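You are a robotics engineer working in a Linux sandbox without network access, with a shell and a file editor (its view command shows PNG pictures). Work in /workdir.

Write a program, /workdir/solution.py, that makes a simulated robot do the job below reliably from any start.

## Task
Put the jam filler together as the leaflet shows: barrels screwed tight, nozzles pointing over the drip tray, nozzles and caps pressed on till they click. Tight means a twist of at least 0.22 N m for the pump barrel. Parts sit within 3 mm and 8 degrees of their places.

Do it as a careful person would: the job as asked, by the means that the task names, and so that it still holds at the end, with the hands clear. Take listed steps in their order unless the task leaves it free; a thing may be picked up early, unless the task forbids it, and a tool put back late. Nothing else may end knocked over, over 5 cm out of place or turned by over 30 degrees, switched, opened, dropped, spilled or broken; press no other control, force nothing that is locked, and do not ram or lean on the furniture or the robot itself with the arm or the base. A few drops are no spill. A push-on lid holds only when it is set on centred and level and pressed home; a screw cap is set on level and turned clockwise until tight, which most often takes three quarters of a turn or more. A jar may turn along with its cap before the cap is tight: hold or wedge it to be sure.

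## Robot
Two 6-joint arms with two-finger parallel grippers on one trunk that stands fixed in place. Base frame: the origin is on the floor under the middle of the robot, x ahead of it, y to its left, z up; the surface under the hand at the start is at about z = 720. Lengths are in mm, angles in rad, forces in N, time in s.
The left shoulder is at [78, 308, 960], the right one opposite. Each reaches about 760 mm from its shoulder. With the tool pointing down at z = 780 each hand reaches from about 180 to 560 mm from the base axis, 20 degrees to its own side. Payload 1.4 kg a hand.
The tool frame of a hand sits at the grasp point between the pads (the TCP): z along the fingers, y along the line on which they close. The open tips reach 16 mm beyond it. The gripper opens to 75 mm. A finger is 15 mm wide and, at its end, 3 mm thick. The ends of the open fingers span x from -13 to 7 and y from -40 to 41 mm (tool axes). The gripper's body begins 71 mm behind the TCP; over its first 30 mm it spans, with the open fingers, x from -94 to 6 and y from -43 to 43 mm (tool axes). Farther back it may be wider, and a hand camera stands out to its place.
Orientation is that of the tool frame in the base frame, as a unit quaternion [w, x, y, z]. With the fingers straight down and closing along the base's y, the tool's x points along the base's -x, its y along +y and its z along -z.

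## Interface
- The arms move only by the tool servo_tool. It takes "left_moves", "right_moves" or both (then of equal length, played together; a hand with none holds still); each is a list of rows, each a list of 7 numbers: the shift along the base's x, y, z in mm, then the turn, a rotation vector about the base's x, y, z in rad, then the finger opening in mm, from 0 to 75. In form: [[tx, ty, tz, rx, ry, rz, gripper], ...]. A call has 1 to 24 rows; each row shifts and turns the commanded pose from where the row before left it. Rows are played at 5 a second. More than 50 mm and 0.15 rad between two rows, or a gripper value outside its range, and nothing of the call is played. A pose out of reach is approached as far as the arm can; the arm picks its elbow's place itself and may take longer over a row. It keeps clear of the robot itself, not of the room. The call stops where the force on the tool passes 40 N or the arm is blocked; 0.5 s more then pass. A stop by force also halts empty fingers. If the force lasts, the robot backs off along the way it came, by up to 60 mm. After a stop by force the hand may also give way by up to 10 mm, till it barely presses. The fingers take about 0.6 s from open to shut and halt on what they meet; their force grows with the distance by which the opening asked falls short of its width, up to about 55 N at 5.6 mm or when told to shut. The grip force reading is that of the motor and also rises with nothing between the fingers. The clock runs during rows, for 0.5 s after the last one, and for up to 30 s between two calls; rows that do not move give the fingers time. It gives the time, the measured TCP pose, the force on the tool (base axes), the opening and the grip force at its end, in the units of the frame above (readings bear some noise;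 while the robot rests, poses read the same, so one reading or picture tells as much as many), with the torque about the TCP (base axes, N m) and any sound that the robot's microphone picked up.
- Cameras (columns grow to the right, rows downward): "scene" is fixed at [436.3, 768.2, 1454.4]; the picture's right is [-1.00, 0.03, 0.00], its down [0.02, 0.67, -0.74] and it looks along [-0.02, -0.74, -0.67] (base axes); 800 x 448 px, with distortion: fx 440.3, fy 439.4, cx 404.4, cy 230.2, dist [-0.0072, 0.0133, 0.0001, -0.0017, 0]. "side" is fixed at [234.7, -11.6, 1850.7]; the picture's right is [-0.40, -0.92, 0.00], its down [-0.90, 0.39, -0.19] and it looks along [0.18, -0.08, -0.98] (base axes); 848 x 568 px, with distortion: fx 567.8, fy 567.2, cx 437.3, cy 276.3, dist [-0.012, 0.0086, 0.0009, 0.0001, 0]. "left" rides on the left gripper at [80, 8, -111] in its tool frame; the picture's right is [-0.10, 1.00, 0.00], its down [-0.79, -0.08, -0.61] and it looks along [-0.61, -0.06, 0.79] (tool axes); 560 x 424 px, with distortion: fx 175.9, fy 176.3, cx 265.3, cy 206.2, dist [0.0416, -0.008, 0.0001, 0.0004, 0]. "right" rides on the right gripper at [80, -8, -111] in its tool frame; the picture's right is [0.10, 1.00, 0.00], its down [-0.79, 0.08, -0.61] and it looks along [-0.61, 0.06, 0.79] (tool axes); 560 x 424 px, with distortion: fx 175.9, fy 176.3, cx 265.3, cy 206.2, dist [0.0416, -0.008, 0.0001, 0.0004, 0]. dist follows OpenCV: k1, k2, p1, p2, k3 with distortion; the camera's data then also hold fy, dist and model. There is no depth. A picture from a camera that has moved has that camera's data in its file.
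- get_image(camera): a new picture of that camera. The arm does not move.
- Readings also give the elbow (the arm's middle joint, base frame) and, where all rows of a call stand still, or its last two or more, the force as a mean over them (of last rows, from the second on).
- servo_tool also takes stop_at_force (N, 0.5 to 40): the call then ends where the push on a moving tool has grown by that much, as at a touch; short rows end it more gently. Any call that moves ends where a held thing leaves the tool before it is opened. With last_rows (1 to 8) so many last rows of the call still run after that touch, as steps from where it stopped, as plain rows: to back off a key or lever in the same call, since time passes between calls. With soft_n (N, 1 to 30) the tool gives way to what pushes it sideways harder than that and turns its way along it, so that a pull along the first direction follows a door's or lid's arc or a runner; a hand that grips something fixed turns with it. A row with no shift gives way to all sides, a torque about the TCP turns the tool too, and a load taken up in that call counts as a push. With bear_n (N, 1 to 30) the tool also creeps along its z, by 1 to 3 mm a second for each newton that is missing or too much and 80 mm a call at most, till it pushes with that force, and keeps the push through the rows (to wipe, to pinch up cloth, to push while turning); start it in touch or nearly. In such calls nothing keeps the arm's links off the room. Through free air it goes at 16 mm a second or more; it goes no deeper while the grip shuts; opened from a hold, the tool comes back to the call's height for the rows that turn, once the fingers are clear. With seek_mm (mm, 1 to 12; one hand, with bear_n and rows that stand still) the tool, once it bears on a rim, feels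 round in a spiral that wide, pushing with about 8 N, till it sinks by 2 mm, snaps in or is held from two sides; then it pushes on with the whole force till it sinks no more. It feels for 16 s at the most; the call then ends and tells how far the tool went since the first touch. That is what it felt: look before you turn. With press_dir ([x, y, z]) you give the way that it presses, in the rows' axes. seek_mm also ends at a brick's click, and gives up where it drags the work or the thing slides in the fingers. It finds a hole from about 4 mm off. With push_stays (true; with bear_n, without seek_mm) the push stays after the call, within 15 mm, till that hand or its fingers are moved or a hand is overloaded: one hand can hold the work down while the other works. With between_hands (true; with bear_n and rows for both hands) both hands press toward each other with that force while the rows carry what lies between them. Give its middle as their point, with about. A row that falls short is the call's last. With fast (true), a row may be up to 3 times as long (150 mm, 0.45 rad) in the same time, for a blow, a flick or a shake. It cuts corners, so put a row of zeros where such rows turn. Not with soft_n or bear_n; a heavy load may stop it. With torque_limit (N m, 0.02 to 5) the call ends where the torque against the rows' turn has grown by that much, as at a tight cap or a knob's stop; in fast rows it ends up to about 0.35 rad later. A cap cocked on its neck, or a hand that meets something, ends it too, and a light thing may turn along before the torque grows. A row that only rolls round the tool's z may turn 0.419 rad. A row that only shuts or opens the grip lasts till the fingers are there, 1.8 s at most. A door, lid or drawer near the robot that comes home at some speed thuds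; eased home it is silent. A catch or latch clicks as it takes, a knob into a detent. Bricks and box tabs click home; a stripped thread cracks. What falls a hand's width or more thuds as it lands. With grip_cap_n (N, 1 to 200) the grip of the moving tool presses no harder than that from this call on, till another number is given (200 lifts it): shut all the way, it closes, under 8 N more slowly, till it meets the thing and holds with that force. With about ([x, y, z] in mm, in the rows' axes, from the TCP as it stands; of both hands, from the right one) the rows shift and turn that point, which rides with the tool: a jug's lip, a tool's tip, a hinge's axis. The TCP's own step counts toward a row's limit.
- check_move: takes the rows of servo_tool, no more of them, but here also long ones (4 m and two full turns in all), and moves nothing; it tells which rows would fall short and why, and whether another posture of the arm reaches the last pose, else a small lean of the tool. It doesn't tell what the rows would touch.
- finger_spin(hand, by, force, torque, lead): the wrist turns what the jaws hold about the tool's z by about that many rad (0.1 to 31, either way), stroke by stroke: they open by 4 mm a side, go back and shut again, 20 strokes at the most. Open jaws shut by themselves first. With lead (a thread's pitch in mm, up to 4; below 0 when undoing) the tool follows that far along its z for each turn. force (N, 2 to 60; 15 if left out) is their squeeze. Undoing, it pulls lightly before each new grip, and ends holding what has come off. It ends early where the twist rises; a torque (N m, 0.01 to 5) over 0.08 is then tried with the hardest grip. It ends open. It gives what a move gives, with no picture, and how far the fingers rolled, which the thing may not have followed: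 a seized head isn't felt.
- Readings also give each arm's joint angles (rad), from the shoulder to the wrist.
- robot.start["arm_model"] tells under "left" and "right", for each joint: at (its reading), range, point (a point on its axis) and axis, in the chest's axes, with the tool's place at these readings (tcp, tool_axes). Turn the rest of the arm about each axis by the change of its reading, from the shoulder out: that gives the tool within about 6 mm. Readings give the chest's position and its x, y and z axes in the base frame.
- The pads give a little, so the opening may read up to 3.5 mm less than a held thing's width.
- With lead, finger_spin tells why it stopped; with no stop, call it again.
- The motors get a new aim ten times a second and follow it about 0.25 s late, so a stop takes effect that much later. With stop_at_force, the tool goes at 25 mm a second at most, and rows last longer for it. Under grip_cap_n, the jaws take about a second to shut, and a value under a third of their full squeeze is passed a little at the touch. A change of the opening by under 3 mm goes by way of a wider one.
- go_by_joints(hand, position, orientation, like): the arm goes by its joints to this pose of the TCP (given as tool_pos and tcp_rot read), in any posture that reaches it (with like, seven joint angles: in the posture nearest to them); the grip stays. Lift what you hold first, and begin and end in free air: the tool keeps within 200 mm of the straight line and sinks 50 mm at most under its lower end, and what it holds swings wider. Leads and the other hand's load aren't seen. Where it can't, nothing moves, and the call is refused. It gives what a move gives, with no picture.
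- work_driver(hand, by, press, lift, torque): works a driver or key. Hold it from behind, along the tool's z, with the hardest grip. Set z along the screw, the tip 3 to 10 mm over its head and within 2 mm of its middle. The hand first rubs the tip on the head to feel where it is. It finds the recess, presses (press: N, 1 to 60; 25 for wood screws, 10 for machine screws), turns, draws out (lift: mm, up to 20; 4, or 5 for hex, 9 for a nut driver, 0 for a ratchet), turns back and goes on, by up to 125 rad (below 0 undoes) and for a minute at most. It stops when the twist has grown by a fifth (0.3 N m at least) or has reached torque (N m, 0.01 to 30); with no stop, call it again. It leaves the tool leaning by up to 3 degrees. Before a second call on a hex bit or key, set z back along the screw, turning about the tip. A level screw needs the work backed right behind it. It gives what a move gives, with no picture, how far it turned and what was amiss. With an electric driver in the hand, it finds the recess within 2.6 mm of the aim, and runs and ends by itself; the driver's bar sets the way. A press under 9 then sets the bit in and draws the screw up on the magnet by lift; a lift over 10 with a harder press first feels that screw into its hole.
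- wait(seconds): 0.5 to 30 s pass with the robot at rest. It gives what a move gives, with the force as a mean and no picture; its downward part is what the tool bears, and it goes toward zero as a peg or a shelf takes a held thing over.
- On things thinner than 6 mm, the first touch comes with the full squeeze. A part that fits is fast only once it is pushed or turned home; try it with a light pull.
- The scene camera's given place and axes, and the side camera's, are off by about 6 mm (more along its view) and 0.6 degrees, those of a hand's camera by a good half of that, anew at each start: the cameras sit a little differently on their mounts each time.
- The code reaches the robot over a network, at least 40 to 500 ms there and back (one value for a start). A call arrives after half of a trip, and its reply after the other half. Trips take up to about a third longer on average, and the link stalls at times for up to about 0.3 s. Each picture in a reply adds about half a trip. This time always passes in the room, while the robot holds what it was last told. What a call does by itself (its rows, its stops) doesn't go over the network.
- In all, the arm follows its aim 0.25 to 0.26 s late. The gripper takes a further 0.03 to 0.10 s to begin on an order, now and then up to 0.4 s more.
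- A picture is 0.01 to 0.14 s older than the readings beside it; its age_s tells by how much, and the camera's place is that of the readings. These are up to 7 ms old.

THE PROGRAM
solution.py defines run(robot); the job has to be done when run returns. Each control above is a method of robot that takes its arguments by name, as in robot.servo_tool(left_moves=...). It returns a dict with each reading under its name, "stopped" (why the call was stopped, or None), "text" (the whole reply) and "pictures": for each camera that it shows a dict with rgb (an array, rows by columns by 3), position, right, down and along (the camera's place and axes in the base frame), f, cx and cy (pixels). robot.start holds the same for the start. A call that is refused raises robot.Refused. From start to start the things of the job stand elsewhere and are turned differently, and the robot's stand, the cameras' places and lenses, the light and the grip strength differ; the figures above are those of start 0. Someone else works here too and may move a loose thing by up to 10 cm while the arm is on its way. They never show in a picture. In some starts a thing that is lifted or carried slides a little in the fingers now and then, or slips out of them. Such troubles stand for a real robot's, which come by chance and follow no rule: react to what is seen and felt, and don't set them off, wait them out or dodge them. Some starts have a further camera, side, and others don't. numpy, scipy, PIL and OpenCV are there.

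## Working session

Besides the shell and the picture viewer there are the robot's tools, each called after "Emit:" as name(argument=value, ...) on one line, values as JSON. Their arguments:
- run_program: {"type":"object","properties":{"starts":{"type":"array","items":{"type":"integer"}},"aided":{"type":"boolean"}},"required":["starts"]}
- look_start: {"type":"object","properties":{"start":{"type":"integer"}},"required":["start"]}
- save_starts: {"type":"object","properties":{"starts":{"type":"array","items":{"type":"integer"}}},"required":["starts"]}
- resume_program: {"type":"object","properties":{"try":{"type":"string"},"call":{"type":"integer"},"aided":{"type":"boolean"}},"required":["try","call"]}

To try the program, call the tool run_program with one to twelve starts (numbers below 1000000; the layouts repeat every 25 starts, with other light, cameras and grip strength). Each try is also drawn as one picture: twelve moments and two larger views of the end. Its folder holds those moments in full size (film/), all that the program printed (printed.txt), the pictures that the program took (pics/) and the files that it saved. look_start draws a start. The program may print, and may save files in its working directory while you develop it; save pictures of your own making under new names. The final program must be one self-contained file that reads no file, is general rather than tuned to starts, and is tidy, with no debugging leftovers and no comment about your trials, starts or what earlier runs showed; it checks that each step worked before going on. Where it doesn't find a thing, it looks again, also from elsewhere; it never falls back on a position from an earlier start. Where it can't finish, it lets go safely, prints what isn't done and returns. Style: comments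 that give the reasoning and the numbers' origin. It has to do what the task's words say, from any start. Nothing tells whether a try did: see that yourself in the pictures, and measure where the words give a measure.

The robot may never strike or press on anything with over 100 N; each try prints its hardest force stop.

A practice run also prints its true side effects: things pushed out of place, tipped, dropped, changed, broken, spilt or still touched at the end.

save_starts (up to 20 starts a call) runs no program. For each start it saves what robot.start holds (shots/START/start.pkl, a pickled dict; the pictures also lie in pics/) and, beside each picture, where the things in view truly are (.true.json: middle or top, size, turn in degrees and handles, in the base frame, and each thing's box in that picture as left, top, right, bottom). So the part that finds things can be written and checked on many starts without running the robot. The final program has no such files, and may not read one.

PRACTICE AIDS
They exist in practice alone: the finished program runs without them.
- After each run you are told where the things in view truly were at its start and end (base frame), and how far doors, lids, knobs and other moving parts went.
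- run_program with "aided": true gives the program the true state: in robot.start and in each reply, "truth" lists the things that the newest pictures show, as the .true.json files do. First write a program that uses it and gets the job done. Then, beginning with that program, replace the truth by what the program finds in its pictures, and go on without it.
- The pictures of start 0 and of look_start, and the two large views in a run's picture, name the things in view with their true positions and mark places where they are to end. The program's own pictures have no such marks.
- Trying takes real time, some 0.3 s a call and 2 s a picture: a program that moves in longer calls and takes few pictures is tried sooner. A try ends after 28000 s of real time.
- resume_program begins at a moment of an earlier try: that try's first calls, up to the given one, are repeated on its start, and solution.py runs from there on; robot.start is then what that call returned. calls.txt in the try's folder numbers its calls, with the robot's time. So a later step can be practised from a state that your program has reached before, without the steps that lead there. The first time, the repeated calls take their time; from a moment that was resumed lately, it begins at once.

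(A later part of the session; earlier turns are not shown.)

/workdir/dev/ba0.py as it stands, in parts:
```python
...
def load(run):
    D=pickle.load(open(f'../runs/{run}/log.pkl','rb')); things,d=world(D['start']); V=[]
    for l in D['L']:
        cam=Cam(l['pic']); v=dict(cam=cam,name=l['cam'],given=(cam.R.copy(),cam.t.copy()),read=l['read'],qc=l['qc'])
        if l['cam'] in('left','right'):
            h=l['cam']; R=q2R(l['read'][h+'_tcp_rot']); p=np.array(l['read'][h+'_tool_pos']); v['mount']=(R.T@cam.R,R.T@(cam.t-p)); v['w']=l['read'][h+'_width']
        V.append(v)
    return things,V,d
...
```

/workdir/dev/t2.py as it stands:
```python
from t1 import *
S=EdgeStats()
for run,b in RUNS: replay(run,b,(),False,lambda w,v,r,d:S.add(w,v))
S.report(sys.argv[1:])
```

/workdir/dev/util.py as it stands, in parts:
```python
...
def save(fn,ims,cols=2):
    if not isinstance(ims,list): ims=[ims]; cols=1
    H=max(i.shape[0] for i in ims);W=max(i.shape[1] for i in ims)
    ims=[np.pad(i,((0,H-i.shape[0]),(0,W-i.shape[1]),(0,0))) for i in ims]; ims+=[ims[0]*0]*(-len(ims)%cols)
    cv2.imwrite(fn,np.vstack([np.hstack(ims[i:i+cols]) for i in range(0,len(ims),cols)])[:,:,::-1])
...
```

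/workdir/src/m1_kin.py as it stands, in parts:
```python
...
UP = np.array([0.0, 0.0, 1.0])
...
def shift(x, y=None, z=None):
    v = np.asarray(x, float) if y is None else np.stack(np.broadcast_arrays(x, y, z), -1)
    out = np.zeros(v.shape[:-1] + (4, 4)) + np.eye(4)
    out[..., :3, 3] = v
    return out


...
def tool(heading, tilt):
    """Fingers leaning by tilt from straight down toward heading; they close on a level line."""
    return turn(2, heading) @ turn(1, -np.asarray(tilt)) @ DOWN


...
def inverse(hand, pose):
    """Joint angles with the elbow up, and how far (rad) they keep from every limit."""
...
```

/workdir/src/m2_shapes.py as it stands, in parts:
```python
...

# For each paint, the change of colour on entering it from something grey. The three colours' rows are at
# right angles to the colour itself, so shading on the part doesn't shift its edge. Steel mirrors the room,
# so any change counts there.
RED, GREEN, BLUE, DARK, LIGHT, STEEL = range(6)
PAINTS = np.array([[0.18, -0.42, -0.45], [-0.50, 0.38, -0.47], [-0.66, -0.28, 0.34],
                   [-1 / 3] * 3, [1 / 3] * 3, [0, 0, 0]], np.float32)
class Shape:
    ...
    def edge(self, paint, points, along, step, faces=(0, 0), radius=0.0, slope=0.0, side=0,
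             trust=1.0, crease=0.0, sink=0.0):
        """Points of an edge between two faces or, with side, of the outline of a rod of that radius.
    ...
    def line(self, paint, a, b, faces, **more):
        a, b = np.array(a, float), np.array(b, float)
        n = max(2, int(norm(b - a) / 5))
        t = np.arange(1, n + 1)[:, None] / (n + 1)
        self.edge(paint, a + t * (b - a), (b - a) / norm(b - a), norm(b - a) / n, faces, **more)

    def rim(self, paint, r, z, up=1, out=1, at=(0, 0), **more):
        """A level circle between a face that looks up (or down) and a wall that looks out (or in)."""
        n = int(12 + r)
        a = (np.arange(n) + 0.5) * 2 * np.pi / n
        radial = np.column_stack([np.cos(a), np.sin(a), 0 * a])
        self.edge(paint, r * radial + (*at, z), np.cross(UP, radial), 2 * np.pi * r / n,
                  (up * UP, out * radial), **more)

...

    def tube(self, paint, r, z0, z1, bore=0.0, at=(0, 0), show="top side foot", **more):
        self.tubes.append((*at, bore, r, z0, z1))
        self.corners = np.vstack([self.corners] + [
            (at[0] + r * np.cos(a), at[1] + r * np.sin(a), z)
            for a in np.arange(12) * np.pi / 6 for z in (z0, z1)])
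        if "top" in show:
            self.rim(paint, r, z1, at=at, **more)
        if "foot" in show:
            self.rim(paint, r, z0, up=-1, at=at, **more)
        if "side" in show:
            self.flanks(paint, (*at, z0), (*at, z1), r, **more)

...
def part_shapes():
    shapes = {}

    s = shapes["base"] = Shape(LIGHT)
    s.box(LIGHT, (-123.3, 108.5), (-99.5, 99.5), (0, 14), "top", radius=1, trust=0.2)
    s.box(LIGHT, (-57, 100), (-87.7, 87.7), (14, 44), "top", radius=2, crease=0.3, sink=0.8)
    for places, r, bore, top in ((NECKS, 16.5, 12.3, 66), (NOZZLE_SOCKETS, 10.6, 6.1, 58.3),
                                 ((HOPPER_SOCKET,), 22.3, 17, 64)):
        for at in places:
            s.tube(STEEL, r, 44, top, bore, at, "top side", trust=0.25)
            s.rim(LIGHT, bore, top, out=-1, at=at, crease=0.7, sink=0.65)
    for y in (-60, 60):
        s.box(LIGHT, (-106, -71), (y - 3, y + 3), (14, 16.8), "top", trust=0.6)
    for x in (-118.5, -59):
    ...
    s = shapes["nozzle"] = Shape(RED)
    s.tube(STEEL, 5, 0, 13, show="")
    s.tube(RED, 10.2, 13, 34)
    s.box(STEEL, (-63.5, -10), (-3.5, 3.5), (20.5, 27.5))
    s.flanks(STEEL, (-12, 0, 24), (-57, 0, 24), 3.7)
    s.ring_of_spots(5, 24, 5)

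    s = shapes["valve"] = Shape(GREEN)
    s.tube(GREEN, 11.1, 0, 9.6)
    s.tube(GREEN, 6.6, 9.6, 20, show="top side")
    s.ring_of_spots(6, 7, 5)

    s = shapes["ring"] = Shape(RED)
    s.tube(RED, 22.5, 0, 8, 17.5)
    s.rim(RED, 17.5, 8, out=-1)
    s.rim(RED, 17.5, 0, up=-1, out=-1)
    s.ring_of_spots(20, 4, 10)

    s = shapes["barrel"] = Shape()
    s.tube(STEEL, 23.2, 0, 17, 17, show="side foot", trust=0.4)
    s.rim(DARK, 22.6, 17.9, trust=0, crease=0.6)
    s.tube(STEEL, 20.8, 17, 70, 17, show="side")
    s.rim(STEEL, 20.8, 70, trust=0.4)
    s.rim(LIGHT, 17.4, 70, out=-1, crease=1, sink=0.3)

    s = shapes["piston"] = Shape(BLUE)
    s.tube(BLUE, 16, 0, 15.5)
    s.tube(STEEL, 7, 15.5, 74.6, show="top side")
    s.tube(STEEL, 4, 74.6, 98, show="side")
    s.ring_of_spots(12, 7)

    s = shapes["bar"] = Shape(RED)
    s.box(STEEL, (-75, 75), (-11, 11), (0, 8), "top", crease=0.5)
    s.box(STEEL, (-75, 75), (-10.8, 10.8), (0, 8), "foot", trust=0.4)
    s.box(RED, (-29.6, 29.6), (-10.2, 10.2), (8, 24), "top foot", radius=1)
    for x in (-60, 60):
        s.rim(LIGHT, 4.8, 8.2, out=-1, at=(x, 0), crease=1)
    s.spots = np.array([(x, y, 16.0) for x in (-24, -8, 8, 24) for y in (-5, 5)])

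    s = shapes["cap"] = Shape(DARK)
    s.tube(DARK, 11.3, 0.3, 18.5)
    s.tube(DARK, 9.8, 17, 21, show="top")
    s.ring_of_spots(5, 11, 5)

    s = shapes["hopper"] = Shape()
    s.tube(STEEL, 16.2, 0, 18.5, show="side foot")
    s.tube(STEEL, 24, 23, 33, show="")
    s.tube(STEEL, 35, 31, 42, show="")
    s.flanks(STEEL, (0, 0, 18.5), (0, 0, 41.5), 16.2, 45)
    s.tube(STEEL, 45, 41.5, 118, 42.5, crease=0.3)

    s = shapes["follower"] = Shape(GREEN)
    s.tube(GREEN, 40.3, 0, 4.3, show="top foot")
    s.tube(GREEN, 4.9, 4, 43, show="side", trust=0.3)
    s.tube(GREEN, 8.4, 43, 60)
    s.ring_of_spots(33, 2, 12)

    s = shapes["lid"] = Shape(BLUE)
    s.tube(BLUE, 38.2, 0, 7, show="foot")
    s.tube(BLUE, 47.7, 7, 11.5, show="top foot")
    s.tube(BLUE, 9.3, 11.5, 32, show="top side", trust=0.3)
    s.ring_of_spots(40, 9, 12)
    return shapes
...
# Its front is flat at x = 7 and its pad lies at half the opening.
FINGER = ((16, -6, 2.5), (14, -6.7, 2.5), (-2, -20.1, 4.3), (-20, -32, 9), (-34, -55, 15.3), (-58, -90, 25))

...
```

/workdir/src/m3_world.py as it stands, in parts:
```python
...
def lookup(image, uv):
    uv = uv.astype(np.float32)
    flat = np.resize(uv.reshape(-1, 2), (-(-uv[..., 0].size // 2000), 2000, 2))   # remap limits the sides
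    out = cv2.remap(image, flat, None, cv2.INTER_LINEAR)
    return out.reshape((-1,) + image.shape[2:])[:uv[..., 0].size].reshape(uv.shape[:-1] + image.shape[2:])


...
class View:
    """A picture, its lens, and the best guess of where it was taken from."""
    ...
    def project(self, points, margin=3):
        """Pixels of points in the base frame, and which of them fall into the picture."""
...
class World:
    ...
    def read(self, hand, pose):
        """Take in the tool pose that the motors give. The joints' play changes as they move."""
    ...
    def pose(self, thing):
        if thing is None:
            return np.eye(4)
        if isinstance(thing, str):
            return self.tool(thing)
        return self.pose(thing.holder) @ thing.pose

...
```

```bash
cd /workdir/src && python - <<'E'
s=open('m2_shapes.py').read()
s=s.replace("PAINTS = np.array([[0.18, -0.42, -0.45], [-0.50, 0.38, -0.47], [-0.66, -0.28, 0.34],","PAINTS = np.array([[0.33, -0.45, -0.47], [-0.53, 0.46, -0.50], [-0.66, -0.30, 0.42],")
s=s.replace('''# For each paint, the change of colour on entering it from something grey. The three colours' rows are at
# right angles to the colour itself, so shading on the part doesn't shift its edge. Steel mirrors the room,
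# so any change counts there.''','''# For each paint, the change of colour on entering it from something grey. The three colours' rows are nearly
# at right angles to the colour itself, so shading on the part hardly shifts its edge. Steel mirrors the room,
# so any change counts there.''')
s=s.replace('''    def rim(self, paint, r, z, up=1, out=1, at=(0, 0), **more):''','''    def rim(self, paint, r, z, up=1, out=1, at=(0, 0), radius=0.0, **more):''')
s=s.replace('''        self.edge(paint, r * radial + (*at, z), np.cross(UP, radial), 2 * np.pi * r / n,
                  (up * UP, out * radial), **more)''','''        self.edge(paint, (r - out * radius) * radial + (*at, z - up * radius), np.cross(UP, radial),
                  2 * np.pi * r / n, (up * UP, out * radial), radius, **more)''')
s=s.replace('''show="top side foot", **more):''','''show="top side foot", radius=0.0, **more):''')
s=s.replace("self.rim(paint, r, z1, at=at, **more)","self.rim(paint, r, z1, at=at, radius=radius, **more)").replace("self.rim(paint, r, z0, up=-1, at=at, **more)","self.rim(paint, r, z0, up=-1, at=at, radius=min(radius, 1.0), **more)")
s=s.replace('''(0, 14), "top", radius=1, trust=0.2)''','''(0, 11.5), "top", radius=1, trust=0.3)''').replace("radius=2, crease=0.3, sink=0.8)","radius=2, crease=0.3, sink=1.2)")
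s=s.replace("s.tube(GREEN, 11.1, 0, 9.6)","s.tube(GREEN, 11.3, 0.3, 10, radius=0.7)").replace('''s.tube(GREEN, 6.6, 9.6, 20, show="top side")''','''s.tube(GREEN, 6.6, 10, 20, show="top side", radius=0.7)''')
s=s.replace("s.tube(RED, 22.5, 0, 8, 17.5)","s.tube(RED, 22.8, 0, 8, 17.3, radius=1)").replace("s.rim(RED, 17.5, 8, out=-1)","s.rim(RED, 17.2, 8, out=-1, radius=1)").replace("s.rim(RED, 17.5, 0, up=-1, out=-1)","s.rim(RED, 17.2, 0, up=-1, out=-1, radius=1)")
s=s.replace('''    s.tube(DARK, 11.3, 0.3, 18.5)
    s.tube(DARK, 9.8, 17, 21, show="top")''','''    s.tube(DARK, 11.3, 0, 21.5, radius=3)''')
s=s.replace("s.rim(LIGHT, 17.4, 70, out=-1, crease=1, sink=0.3)","s.rim(LIGHT, 17.4, 70, out=-1, crease=1, sink=0.65)").replace("s.tube(GREEN, 8.4, 43, 60)","s.tube(GREEN, 8.4, 43, 59.6, radius=1.5)").replace("s.tube(BLUE, 16, 0, 15.5)","s.tube(BLUE, 16.2, 0, 15.7, radius=0.7)")
s=s.replace("(-20, -32, 9)","(-20, -33.5, 9)")
open('m2_shapes.py','w').write(s)
E
cat > /workdir/solution.py <<'E'
import sys; sys.path[:0]=['/workdir/src']
from m1_kin import *
import pickle
def run(robot):
    L=[]; last={}
    def goj(h,p,hd,tl):
        T=shift(p)@tool(hd,tl); q,room=inverse(h,T); x,y,z,w=Rotation.from_matrix(T[:3,:3]).as_quat()
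        if room<0.15: print('room',h,p,room)
        r=robot.go_by_joints(hand=h,position=T[:3,3].tolist(),orientation=[w,x,y,z],like=np.insert(q,2,0).tolist())
        if r['stopped']: print(r['stopped'])
    def pics(*cs):
        r=robot.servo_tool(left_moves=[[0,0,0,0,0,0,75]]*3,right_moves=[[0,0,0,0,0,0,75]]*3)
        r={k:v for k,v in r.items() if k not in('pictures','truth')}
        for c in cs:
            if c in robot.start['pictures']: L.append(dict(cam=c,pic=robot.get_image(camera=c)['pictures'][c],read=r))
    goj('left',(200,480,960),0.9,0); goj('right',(200,-480,960),-0.9,0); pics('scene','side')
    for a,b in ((((340,330,960),0,-.1),((340,-280,960),0,-.1)),(((440,400,925),.35,.15),((430,-110,935),.35,.15)),(((450,130,920),-.3,.2),((420,-380,930),-.3,.1)),(((330,130,930),-.6,0),((330,-380,930),.6,0))):
        goj('right',*b) if b[0][1]<-200 else 0
        goj('left',*a); goj('right',*b); pics('left','right')
    pickle.dump(dict(L=L,start=robot.start),open('log.pkl','wb'))
E
cd /workdir/dev; export OMP_NUM_THREADS=1 OPENBLAS_NUM_THREADS=1; python t2.py | sed -E 's/ +/ /g' | grep -E "nozzle|ring|cap|valve|base 16[45]"
```

```text
base 164:line z42 si n 3531 hit 0.92>0.93 med 0.14 st 0.20 lum +0.37/0.9 fix [ 0.1 -0.1 0.1]
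cap 230:flanks z11 r11 si n 227 hit 0.87>0.89 med 0.19 st 0.20 lum -0.42/0.0 fix [-0.1]
cap 230:rim z1 r10 si n 345 hit 0.95>0.94 med 0.15 st 0.21 lum -0.43/0.0 fix [ 0.1 0. -0. ]
cap 230:rim z18 r8 si n 467 hit 0.96>0.98 med 0.19 st 0.23 lum -0.46/0.0 fix [-0.5 -0. 0.1]
nozzle 192:flanks z24 r10 si n 168 hit 0.58>0.68 med 0.51 st 0.08 lum +0.04/0.7 fix [-0.2]
nozzle 192:rim z13 r10 si n 130 hit 0.73>0.74 med 0.29 st 0.07 lum +0.03/0.9 fix [ 0.4 -0.1 0.1]
nozzle 192:rim z34 r10 si n 185 hit 0.80>0.89 med 0.26 st 0.08 lum +0.05/0.9 fix [-0.2 -0.2 -0.2]
nozzle 194:flanks z24 r4 si n 855 hit 0.93>0.93 med 0.16 st 0.21 lum +0.41/1.0 fix [-0.1]
ring 203:flanks z4 r23 si n 59 hit 0.94>0.98 med 0.19 st 0.18 lum -0.14/0.0 fix [0.1]
ring 203:rim z1 r22 si n 463 hit 1.00>1.00 med 0.12 st 0.20 lum -0.41/0.0 fix [-0.3 0.2 -0.1]
ring 203:rim z7 r22 si n 570 hit 0.97>0.98 med 0.15 st 0.19 lum -0.19/0.0 fix [-0.1 0.1 0. ]
ring 204:rim z7 r18 si n 420 hit 0.90>0.92 med 0.26 st 0.16 lum -0.10/0.2 fix [-0.4 0.2 -0. ]
ring 205:rim z1 r18 si n 424 hit 0.97>0.98 med 0.18 st 0.16 lum -0.25/0.1 fix [-0.4 0.1 0. ]
valve 198:flanks z5 r11 si n 73 hit 0.89>0.88 med 0.32 st 0.12 lum -0.23/0.0 fix [-0.]
valve 198:rim z1 r11 si n 243 hit 0.95>0.97 med 0.16 st 0.13 lum -0.36/0.0 fix [-0.7 0.2 -0.2]
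valve 198:rim z9 r11 si n 204 hit 0.90>0.94 med 0.23 st 0.15 lum -0.32/0.0 fix [ 0.3 -0. 0.1]
valve 199:flanks z15 r7 si n 97 hit 0.05>0.11 med 0.92 st 0.00 lum +0.10/0.9 fix [-0.5]
valve 199:rim z19 r6 si n 194 hit 0.71>0.74 med 0.23 st 0.14 lum -0.21/0.2 fix [-0.4 0.3 0.1]
```

Emit:
run_program(starts=[25,26,27,28,29,30,31,32], aided=true)

```text
start 25: the program ran to its end; ended at 23 s after 28 calls; force stops 0; side effects: none; picture: runs/008_start25/film.png
truly, at the start (base frame, mm): drip tray middle [428.0, -446.0, 729.0], turned 161.0 degrees; pump valve middle [651.0, 127.0, 730.0], turned 143.0 degrees; seal ring middle [562.0, 221.0, 724.0], turned 20.0 degrees; piston middle [477.0, 92.0, 769.0], turned -19.0 degrees; pump valve middle [653.0, 61.0, 730.0], turned 76.0 degrees; seal ring middle [642.0, 222.0, 724.0], turned -45.0 degrees; piston middle [580.0, 140.0, 769.0], turned 22.0 degrees; push bar middle [349.0, -51.0, 732.0], turned -97.0 degrees; jam hopper middle [643.0, -284.0, 787.0], turned -77.0 degrees; follower plate middle [419.0, -278.0, 750.0], turned 171.0 degrees; hopper lid middle [578.0, 357.0, 736.0], turned -137.0 degrees; pump barrel middle [674.0, -129.0, 755.0], turned -10.0 degrees; piston cap middle [410.0, 259.0, 731.0], turned -8.0 degrees; filling nozzle middle [531.0, -253.0, 747.0], turned -77.0 degrees; pump barrel middle [347.0, 246.0, 755.0], turned -29.0 degrees; piston cap middle [340.0, -274.0, 731.0], turned 107.0 degrees
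truly, at the end (base frame, mm): drip tray middle [428.0, -446.0, 729.0], turned 161.0 degrees; pump valve middle [651.0, 127.0, 730.0], turned 143.0 degrees; seal ring middle [562.0, 221.0, 724.0], turned 20.0 degrees; piston middle [477.0, 92.0, 769.0], turned -19.0 degrees; pump valve middle [653.0, 61.0, 730.0], turned 76.0 degrees; seal ring middle [642.0, 222.0, 724.0], turned -45.0 degrees; piston middle [580.0, 140.0, 769.0], turned 22.0 degrees; push bar middle [349.0, -51.0, 732.0], turned -97.0 degrees; jam hopper middle [643.0, -284.0, 787.0], turned -77.0 degrees; follower plate middle [419.0, -278.0, 750.0], turned 171.0 degrees; hopper lid middle [578.0, 357.0, 736.0], turned -137.0 degrees; pump barrel middle [674.0, -129.0, 755.0], turned -10.0 degrees; piston cap middle [410.0, 259.0, 731.0], turned -8.0 degrees; filling nozzle middle [531.0, -253.0, 747.0], turned -77.0 degrees; pump barrel middle [347.0, 246.0, 755.0], turned -29.0 degrees; piston cap middle [340.0, -274.0, 731.0], turned 107.0 degrees

start 26: the program ran to its end; ended at 30 s after 28 calls; force stops 0; side effects: none; picture: runs/008_start26/film.png
truly, at the start (base frame, mm): drip tray middle [369.0, -256.0, 729.0], turned -89.0 degrees; pump valve middle [589.0, 124.0, 730.0], turned 113.0 degrees; seal ring middle [600.0, 286.0, 724.0], turned 9.0 degrees; piston middle [529.0, 280.0, 769.0], turned -9.0 degrees; pump valve middle [338.0, 189.0, 730.0], turned 88.0 degrees; seal ring middle [463.0, 145.0, 724.0], turned 75.0 degrees; piston middle [669.0, 217.0, 769.0], turned -102.0 degrees; push bar middle [334.0, -38.0, 732.0], turned -83.0 degrees; jam hopper middle [650.0, -264.0, 787.0], turned -94.0 degrees; follower plate middle [455.0, -304.0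, 750.0], turned -93.0 degrees; hopper lid middle [507.0, 412.0, 736.0], turned 106.0 degrees; pump barrel middle [440.0, 221.0, 755.0], turned -25.0 degrees; piston cap middle [534.0, 164.0, 731.0], turned 0.0 degrees; filling nozzle middle [552.0, -202.0, 747.0], turned -94.0 degrees; pump barrel middle [666.0, 122.0, 755.0], turned 154.0 degrees; piston cap middle [346.0, 103.0, 731.0], turned 73.0 degrees
truly, at the end (base frame, mm): drip tray middle [369.0, -256.0, 729.0], turned -89.0 degrees; pump valve middle [589.0, 124.0, 730.0], turned 113.0 degrees; seal ring middle [600.0, 286.0, 724.0], turned 9.0 degrees; piston middle [529.0, 280.0, 769.0], turned -9.0 degrees; pump valve middle [338.0, 189.0, 730.0], turned 88.0 degrees; seal ring middle [463.0, 145.0, 724.0], turned 75.0 degrees; piston middle [669.0, 217.0, 769.0], turned -102.0 degrees; push bar middle [334.0, -38.0, 732.0], turned -83.0 degrees; jam hopper middle [650.0, -264.0, 787.0], turned -94.0 degrees; follower plate middle [455.0, -304.0, 750.0], turned -93.0 degrees; hopper lid middle [507.0, 412.0, 736.0], turned 106.0 degrees; pump barrel middle [440.0, 221.0, 755.0], turned -25.0 degrees; piston cap middle [534.0, 164.0, 731.0], turned 0.0 degrees; filling nozzle middle [552.0, -202.0, 747.0], turned -94.0 degrees; pump barrel middle [666.0, 122.0, 755.0], turned 154.0 degrees; piston cap middle [346.0, 103.0, 731.0], turned 73.0 degrees

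start 27: the program ran to its end; ended at 27 s after 28 calls; force stops 0; side effects: none; picture: runs/008_start27/film.png
truly, at the start (base frame, mm): drip tray middle [361.0, -215.0, 729.0], turned -90.0 degrees; pump valve middle [634.0, 246.0, 730.0], turned 67.0 degrees; seal ring middle [328.0, 100.0, 724.0], turned -172.0 degrees; piston middle [616.0, 294.0, 769.0], turned -93.0 degrees; pump valve middle [310.0, -8.0, 730.0], turned -178.0 degrees; seal ring middle [489.0, 323.0, 724.0], turned 113.0 degrees; piston middle [644.0, 148.0, 769.0], turned 90.0 degrees; push bar middle [351.0, -17.0, 732.0], turned -89.0 degrees; jam hopper middle [645.0, -249.0, 787.0], turned -101.0 degrees; follower plate middle [446.0, -203.0, 750.0], turned -95.0 degrees; hopper lid middle [353.0, 411.0, 736.0], turned -92.0 degrees; pump barrel middle [359.0, 230.0, 755.0], turned 88.0 degrees; piston cap middle [554.0, 191.0, 731.0], turned 10.0 degrees; filling nozzle middle [555.0, -175.0, 747.0], turned -101.0 degrees; pump barrel middle [447.0, 207.0, 755.0], turned -84.0 degrees; piston cap middle [296.0, -163.0, 731.0], turned -168.0 degrees
truly, at the end (base frame, mm): drip tray middle [361.0, -215.0, 729.0], turned -90.0 degrees; pump valve middle [634.0, 246.0, 730.0], turned 67.0 degrees; seal ring middle [328.0, 100.0, 724.0], turned -172.0 degrees; piston middle [616.0, 294.0, 769.0], turned -93.0 degrees; pump valve middle [310.0, -8.0, 730.0], turned -178.0 degrees; seal ring middle [489.0, 323.0, 724.0], turned 113.0 degrees; piston middle [644.0, 148.0, 769.0], turned 90.0 degrees; push bar middle [351.0, -17.0, 732.0], turned -89.0 degrees; jam hopper middle [645.0, -249.0, 787.0], turned -101.0 degrees; follower plate middle [446.0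, -203.0, 750.0], turned -95.0 degrees; hopper lid middle [353.0, 411.0, 736.0], turned -92.0 degrees; pump barrel middle [359.0, 230.0, 755.0], turned 88.0 degrees; piston cap middle [554.0, 191.0, 731.0], turned 10.0 degrees; filling nozzle middle [555.0, -175.0, 747.0], turned -101.0 degrees; pump barrel middle [447.0, 207.0, 755.0], turned -84.0 degrees; piston cap middle [296.0, -163.0, 731.0], turned -168.0 degrees

start 28: the program ran to its end; ended at 29 s after 28 calls; force stops 0; side effects: none; picture: runs/008_start28/film.png
truly, at the start (base frame, mm): drip tray middle [375.0, -329.0, 729.0], turned -62.0 degrees; pump valve middle [594.0, 147.0, 730.0], turned 5.0 degrees; seal ring middle [635.0, 290.0, 724.0], turned 45.0 degrees; piston middle [673.0, -19.0, 769.0], turned 138.0 degrees; pump valve middle [559.0, 318.0, 730.0], turned 148.0 degrees; seal ring middle [493.0, 163.0, 724.0], turned 92.0 degrees; piston middle [374.0, 313.0, 769.0], turned 150.0 degrees; push bar middle [345.0, 7.0, 732.0], turned -84.0 degrees; jam hopper middle [617.0, -246.0, 787.0], turned -99.0 degrees; follower plate middle [417.0, -201.0, 750.0], turned -5.0 degrees; hopper lid middle [489.0, 433.0, 736.0], turned -47.0 degrees; pump barrel middle [382.0, 213.0, 755.0], turned 78.0 degrees; piston cap middle [378.0, 136.0, 731.0], turned -41.0 degrees; filling nozzle middle [525.0, -176.0, 747.0], turned -99.0 degrees; pump barrel middle [499.0, 261.0, 755.0], turned -12.0 degrees; piston cap middle [338.0, -112.0, 731.0], turned 102.0 degrees
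truly, at the end (base frame, mm): drip tray middle [375.0, -329.0, 729.0], turned -62.0 degrees; pump valve middle [594.0, 147.0, 730.0], turned 5.0 degrees; seal ring middle [635.0, 290.0, 724.0], turned 45.0 degrees; piston middle [673.0, -19.0, 769.0], turned 138.0 degrees; pump valve middle [559.0, 318.0, 730.0], turned 148.0 degrees; seal ring middle [493.0, 163.0, 724.0], turned 92.0 degrees; piston middle [374.0, 313.0, 769.0], turned 150.0 degrees; push bar middle [345.0, 7.0, 732.0], turned -84.0 degrees; jam hopper middle [617.0, -246.0, 787.0], turned -99.0 degrees; follower plate middle [417.0, -201.0, 750.0], turned -5.0 degrees; hopper lid middle [489.0, 433.0, 736.0], turned -47.0 degrees; pump barrel middle [382.0, 213.0, 755.0], turned 78.0 degrees; piston cap middle [378.0, 136.0, 731.0], turned -41.0 degrees; filling nozzle middle [525.0, -176.0, 747.0], turned -99.0 degrees; pump barrel middle [499.0, 261.0, 755.0], turned -12.0 degrees; piston cap middle [338.0, -112.0, 731.0], turned 102.0 degrees

start 29: the program ran to its end; ended at 23 s after 28 calls; force stops 0; side effects: none; picture: runs/008_start29/film.png
truly, at the start (base frame, mm): drip tray middle [346.0, -260.0, 729.0], turned -91.0 degrees; pump valve middle [317.0, 147.0, 730.0], turned -71.0 degrees; seal ring middle [404.0, 121.0, 724.0], turned 152.0 degrees; piston middle [672.0, 149.0, 769.0], turned 165.0 degrees; pump valve middle [587.0, 248.0, 730.0], turned 21.0 degrees; seal ring middle [583.0, 318.0, 724.0], turned -19.0 degrees; piston middle [672.0, 76.0, 769.0], turned -95.0 degrees; push bar middle [351.0, -44.0, 732.0], turned -84.0 degrees; jam hopper middle [650.0, -279.0, 787.0], turned -95.0 degrees; follower plate middle [451.0, -226.0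, 750.0], turned -79.0 degrees; hopper lid middle [439.0, 315.0, 736.0], turned -88.0 degrees; pump barrel middle [566.0, 170.0, 755.0], turned -34.0 degrees; piston cap middle [312.0, 92.0, 731.0], turned 158.0 degrees; filling nozzle middle [553.0, -215.0, 747.0], turned -95.0 degrees; pump barrel middle [486.0, 203.0, 755.0], turned -160.0 degrees; piston cap middle [450.0, -318.0, 731.0], turned -110.0 degrees
truly, at the end (base frame, mm): drip tray middle [346.0, -260.0, 729.0], turned -91.0 degrees; pump valve middle [317.0, 147.0, 730.0], turned -71.0 degrees; seal ring middle [404.0, 121.0, 724.0], turned 152.0 degrees; piston middle [672.0, 149.0, 769.0], turned 165.0 degrees; pump valve middle [587.0, 248.0, 730.0], turned 21.0 degrees; seal ring middle [583.0, 318.0, 724.0], turned -19.0 degrees; piston middle [672.0, 76.0, 769.0], turned -95.0 degrees; push bar middle [351.0, -44.0, 732.0], turned -84.0 degrees; jam hopper middle [650.0, -279.0, 787.0], turned -95.0 degrees; follower plate middle [451.0, -226.0, 750.0], turned -79.0 degrees; hopper lid middle [439.0, 315.0, 736.0], turned -88.0 degrees; pump barrel middle [566.0, 170.0, 755.0], turned -34.0 degrees; piston cap middle [312.0, 92.0, 731.0], turned 158.0 degrees; filling nozzle middle [553.0, -215.0, 747.0], turned -95.0 degrees; pump barrel middle [486.0, 203.0, 755.0], turned -160.0 degrees; piston cap middle [450.0, -318.0, 731.0], turned -110.0 degrees

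start 30: the program ran to its end; ended at 32 s after 28 calls; force stops 0; side effects: none; picture: runs/008_start30/film.png
truly, at the start (base frame, mm): drip tray middle [309.0, -275.0, 729.0], turned -79.0 degrees; pump valve middle [311.0, -163.0, 730.0], turned -72.0 degrees; seal ring middle [404.0, 243.0, 724.0], turned -91.0 degrees; piston middle [492.0, 274.0, 769.0], turned -87.0 degrees; pump valve middle [365.0, 192.0, 730.0], turned 5.0 degrees; seal ring middle [306.0, 226.0, 724.0], turned -159.0 degrees; piston middle [544.0, 217.0, 769.0], turned 48.0 degrees; push bar middle [304.0, -52.0, 732.0], turned -88.0 degrees; jam hopper middle [580.0, -270.0, 787.0], turned -90.0 degrees; follower plate middle [407.0, -270.0, 750.0], turned -90.0 degrees; hopper lid middle [377.0, 369.0, 736.0], turned 81.0 degrees; pump barrel middle [680.0, 242.0, 755.0], turned 180.0 degrees; piston cap middle [429.0, 148.0, 731.0], turned -133.0 degrees; filling nozzle middle [478.0, -215.0, 747.0], turned -90.0 degrees; pump barrel middle [530.0, 128.0, 755.0], turned -8.0 degrees; piston cap middle [377.0, 122.0, 731.0], turned 131.0 degrees
truly, at the end (base frame, mm): drip tray middle [309.0, -275.0, 729.0], turned -79.0 degrees; pump valve middle [311.0, -163.0, 730.0], turned -72.0 degrees; seal ring middle [404.0, 243.0, 724.0], turned -91.0 degrees; piston middle [492.0, 274.0, 769.0], turned -87.0 degrees; pump valve middle [365.0, 192.0, 730.0], turned 5.0 degrees; seal ring middle [306.0, 226.0, 724.0], turned -159.0 degrees; piston middle [544.0, 217.0, 769.0], turned 48.0 degrees; push bar middle [304.0, -52.0, 732.0], turned -88.0 degrees; jam hopper middle [580.0, -270.0, 787.0], turned -90.0 degrees; follower plate middle [407.0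, -270.0, 750.0], turned -90.0 degrees; hopper lid middle [377.0, 369.0, 736.0], turned 81.0 degrees; pump barrel middle [680.0, 242.0, 755.0], turned 180.0 degrees; piston cap middle [429.0, 148.0, 731.0], turned -133.0 degrees; filling nozzle middle [478.0, -215.0, 747.0], turned -90.0 degrees; pump barrel middle [530.0, 128.0, 755.0], turned -8.0 degrees; piston cap middle [377.0, 122.0, 731.0], turned 131.0 degrees

start 31: the program ran to its end; ended at 24 s after 28 calls; force stops 1, the hardest at 50 N; side effects: none; picture: runs/008_start31/film.png
truly, at the start (base frame, mm): drip tray middle [404.0, -215.0, 729.0], turned 4.0 degrees; pump valve middle [404.0, 459.0, 730.0], turned -161.0 degrees; seal ring middle [572.0, 298.0, 724.0], turned -75.0 degrees; piston middle [497.0, 334.0, 769.0], turned 11.0 degrees; pump valve middle [260.0, 90.0, 730.0], turned -163.0 degrees; seal ring middle [332.0, 468.0, 724.0], turned 28.0 degrees; piston middle [617.0, 150.0, 769.0], turned -156.0 degrees; push bar middle [302.0, 150.0, 732.0], turned -90.0 degrees; jam hopper middle [580.0, -70.0, 787.0], turned -90.0 degrees; follower plate middle [362.0, -63.0, 750.0], turned -95.0 degrees; hopper lid middle [513.0, 439.0, 736.0], turned -144.0 degrees; pump barrel middle [398.0, 308.0, 755.0], turned -76.0 degrees; piston cap middle [303.0, 31.0, 731.0], turned 60.0 degrees; filling nozzle middle [478.0, -15.0, 747.0], turned -90.0 degrees; pump barrel middle [286.0, 272.0, 755.0], turned -97.0 degrees; piston cap middle [377.0, -144.0, 731.0], turned -74.0 degrees
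truly, at the end (base frame, mm): drip tray middle [404.0, -215.0, 729.0], turned 4.0 degrees; pump valve middle [404.0, 459.0, 730.0], turned -161.0 degrees; seal ring middle [572.0, 298.0, 724.0], turned -75.0 degrees; piston middle [497.0, 334.0, 769.0], turned 11.0 degrees; pump valve middle [260.0, 90.0, 730.0], turned -163.0 degrees; seal ring middle [332.0, 468.0, 724.0], turned 28.0 degrees; piston middle [617.0, 150.0, 769.0], turned -156.0 degrees; push bar middle [302.0, 150.0, 732.0], turned -90.0 degrees; jam hopper middle [580.0, -70.0, 787.0], turned -90.0 degrees; follower plate middle [362.0, -63.0, 750.0], turned -95.0 degrees; hopper lid middle [513.0, 439.0, 736.0], turned -144.0 degrees; pump barrel middle [398.0, 308.0, 755.0], turned -76.0 degrees; piston cap middle [303.0, 31.0, 731.0], turned 60.0 degrees; filling nozzle middle [478.0, -15.0, 747.0], turned -90.0 degrees; pump barrel middle [286.0, 272.0, 755.0], turned -97.0 degrees; piston cap middle [377.0, -144.0, 731.0], turned -74.0 degrees
stopped (right hand): the force on the tool passed its limit at 50 N (the readings are from after the stop); the commanded pose is now the measured one

start 32: the program ran to its end; ended at 25 s after 28 calls; force stops 0; side effects: none; picture: runs/008_start32/film.png
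truly, at the start (base frame, mm): drip tray middle [295.0, -252.0, 729.0], turned 106.0 degrees; pump valve middle [310.0, 252.0, 730.0], turned -169.0 degrees; seal ring middle [378.0, 135.0, 724.0], turned -101.0 degrees; piston middle [360.0, 227.0, 769.0], turned 178.0 degrees; pump valve middle [304.0, 173.0, 730.0], turned -95.0 degrees; seal ring middle [284.0, 79.0, 724.0], turned -152.0 degrees; piston middle [608.0, 310.0, 769.0], turned 174.0 degrees; push bar middle [305.0, -94.0, 732.0], turned -87.0 degrees; jam hopper middle [598.0, -257.0, 787.0], turned -91.0 degrees; follower plate middle [398.0, -223.0, 750.0], turned -91.0 degrees; hopper lid middle [505.0, 429.0, 736.0], turned 5.0 degrees; pump barrel middle [634.0, 87.0, 755.0], turned 151.0 degrees; piston cap middle [496.0, 246.0, 731.0], turned -74.0 degrees; filling nozzle middle [497.0, -200.0, 747.0], turned -91.0 degrees; pump barrel middle [557.0, 153.0, 755.0], turned 82.0 degrees; piston cap middle [377.0, -362.0, 731.0], turned -15.0 degrees
truly, at the end (base frame, mm): drip tray middle [295.0, -252.0, 729.0], turned 106.0 degrees; pump valve middle [310.0, 252.0, 730.0], turned -169.0 degrees; seal ring middle [378.0, 135.0, 724.0], turned -101.0 degrees; piston middle [360.0, 227.0, 769.0], turned 178.0 degrees; pump valve middle [304.0, 173.0, 730.0], turned -95.0 degrees; seal ring middle [284.0, 79.0, 724.0], turned -152.0 degrees; piston middle [608.0, 310.0, 769.0], turned 174.0 degrees; push bar middle [305.0, -94.0, 732.0], turned -87.0 degrees; jam hopper middle [598.0, -257.0, 787.0], turned -91.0 degrees; follower plate middle [398.0, -223.0, 750.0], turned -91.0 degrees; hopper lid middle [505.0, 429.0, 736.0], turned 5.0 degrees; pump barrel middle [634.0, 87.0,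 755.0], turned 151.0 degrees; piston cap middle [496.0, 246.0, 731.0], turned -74.0 degrees; filling nozzle middle [497.0, -200.0, 747.0], turned -91.0 degrees; pump barrel middle [557.0, 153.0, 755.0], turned 82.0 degrees; piston cap middle [377.0, -362.0, 731.0], turned -15.0 degrees
```

```bash
cd /workdir; cat runs/008_start31/calls.txt | tr '\n' ';'; ls runs/008_start31/film; python - <<'E'
import sys; sys.path.insert(0,'dev')
from util import *
D=pickle.load(open('runs/008_start31/log.pkl','rb'))
print(D['start']['right_tool_pos'],D['start']['left_tool_pos'])
for l in D['L']: print(l['cam'],l['read']['left_tool_pos'],l['read']['right_tool_pos'],l['read']['right_joint angles'])
E
```

```text
1 1.8 s go_by_joints;2 3.5 s go_by_joints;3 4.8 s servo_tool;4 4.9 s get_image;5 5.1 s get_image;6 6.4 s go_by_joints;7 7.7 s go_by_joints;8 8.6 s go_by_joints;9 9.8 s servo_tool;10 9.9 s get_image;11 10.1 s get_image;12 11.2 s go_by_joints;13 12.2 s go_by_joints;14 13.5 s servo_tool;15 13.6 s get_image;16 13.8 s get_image;17 15.2 s go_by_joints;18 16.4 s go_by_joints;19 17.2 s go_by_joints;20 18.5 s servo_tool;21 18.6 s get_image;22 18.8 s get_image;23 20.0 s go_by_joints;24 21.0 s go_by_joints;25 21.9 s go_by_joints;26 23.1 s servo_tool;27 23.2 s get_image;28 23.4 s get_image;00_0s.png
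01_0s.png
02_5s.png
03_5s.png
04_10s.png
05_10s.png
06_15s.png
07_15s.png
08_21s.png
09_21s.png
10_24s.png
11_24s.png
[320.9, -98.1, 952.9] [306.3, 131.7, 1008.4]
scene [199.2, 479.8, 959.9] [302.6, -389.6, 965.8] [-0.449, 0.096, 0.0, 1.785, 1.243, 1.466, 0.168]
side [199.2, 479.8, 959.9] [302.6, -389.6, 965.8] [-0.449, 0.096, 0.0, 1.785, 1.243, 1.466, 0.168]
left [341.1, 328.9, 959.7] [340.7, -278.4, 960.5] [0.059, 0.288, 0.0, 1.592, 1.351, 1.559, 0.066]
right [341.1, 328.9, 959.7] [340.7, -278.4, 960.5] [0.059, 0.288, 0.0, 1.592, 1.351, 1.559, 0.066]
left [438.7, 399.6, 925.4] [427.6, -109.5, 935.8] [0.468, 0.607, 0.0, 1.19, 1.199, 1.576, 0.113]
right [438.7, 399.6, 925.4] [427.6, -109.5, 935.8] [0.468, 0.607, 0.0, 1.19, 1.199, 1.576, 0.113]
left [449.7, 128.7, 921.1] [418.1, -380.9, 928.9] [-0.225, 0.463, 0.0, 1.443, 1.143, 1.583, 0.08]
right [449.7, 128.7, 921.1] [418.1, -380.9, 928.9] [-0.225, 0.463, 0.0, 1.443, 1.143, 1.583, 0.08]
left [331.2, 130.1, 928.9] [328.3, -380.6, 929.5] [-0.178, 0.171, 0.0, 1.843, 1.136, 1.58, -0.768]
right [331.2, 130.1, 928.9] [328.3, -380.6, 929.5] [-0.178, 0.171, 0.0, 1.843, 1.136, 1.58, -0.768]
```

View /workdir/runs/008_start31/film.png

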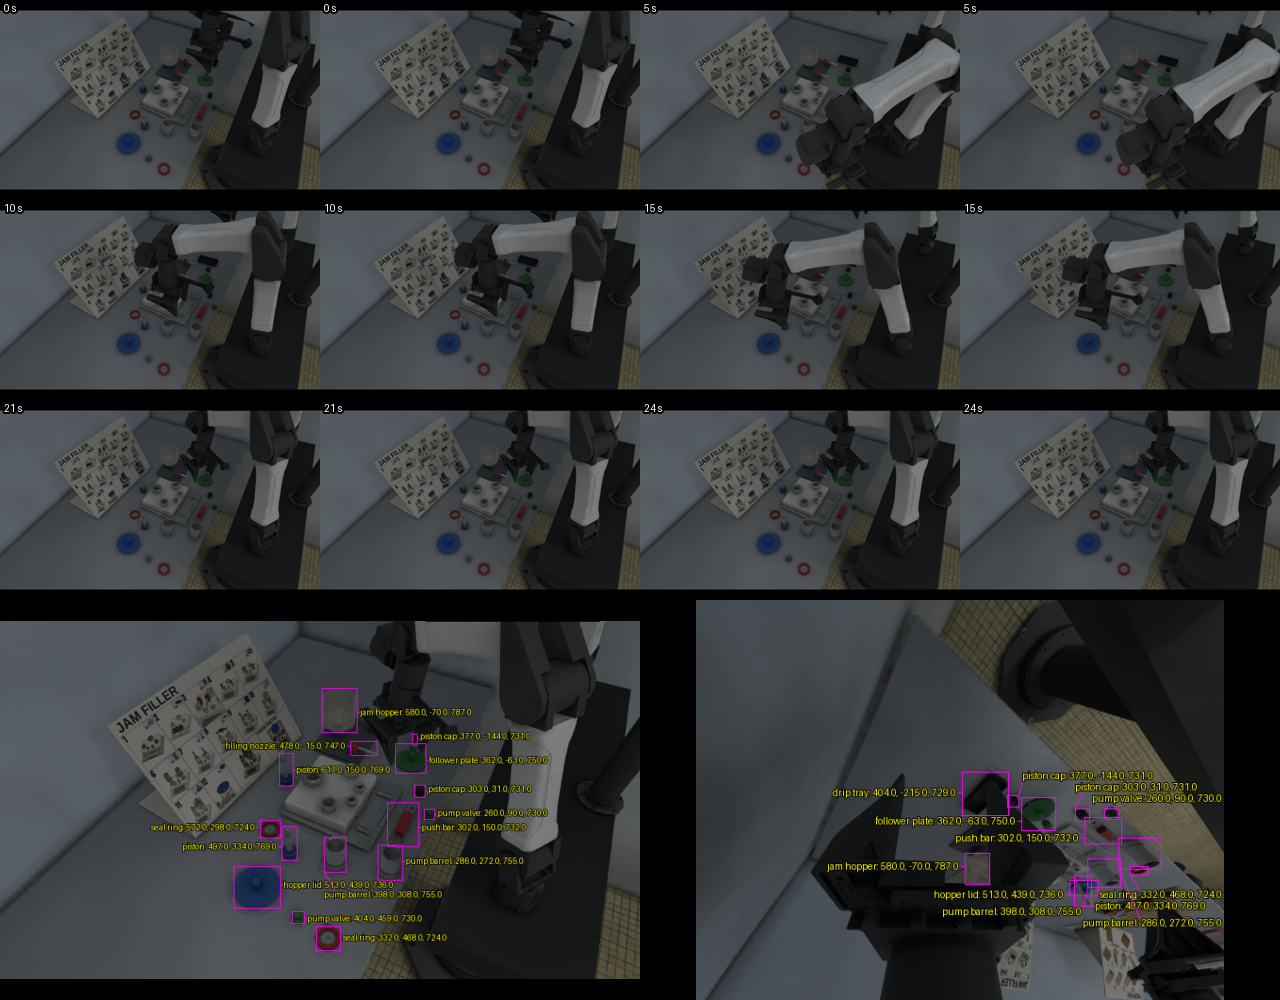

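```bash
cd /workdir/dev; cat >> util.py <<'E'
def ortho(v,z,x0,x1,y0,y1,res):
    xs=np.arange(x1,x0,-res);ys=np.arange(y1,y0,-res)
    X=np.stack([xs[:,None]+0*ys[None],ys[None]+0*xs[:,None],np.full((len(xs),len(ys)),float(z))],-1)
    im=np.clip(lookup(v.image,v.project(X)[0])*130,0,255).astype(np.uint8).copy()
    for x in range(-(-x0//100)*100,x1,100): cv2.line(im,(0,int((x1-x)/res)),(8,int((x1-x)/res)),(255,255,0)); cv2.putText(im,str(x),(10,int((x1-x)/res)+4),0,.35,(255,255,0))
    for y in range(-(-y0//100)*100,y1,100): cv2.line(im,(int((y1-y)/res),0),(int((y1-y)/res),8),(255,255,0)); cv2.putText(im,str(y//100),(int((y1-y)/res)-6,20),0,.35,(255,255,0))
    return im
E
python - <<'E'
from util import *
ims=[]
for s in (31,25,26,32,27,30):
    D=pickle.load(open(f'../runs/008_start{s}/log.pkl','rb')); v=View(D['L'][0]['pic']); print(s,v.pose[:3,3])
    ims.append(ortho(v,720,150,1150,-900,1000,2.4))
save('/tmp/a.png',ims,2)
E
```

```text
31 [ 179.7  760.7 1519.9]
25 [ 837.3  658.6 1527.6]
26 [ 823.9  690.6 1420.9]
32 [ 279.9 -573.9 1595.9]
27 [ 857.4  562.  1589.6]
30 [ 744.3  784.3 1346.2]
```

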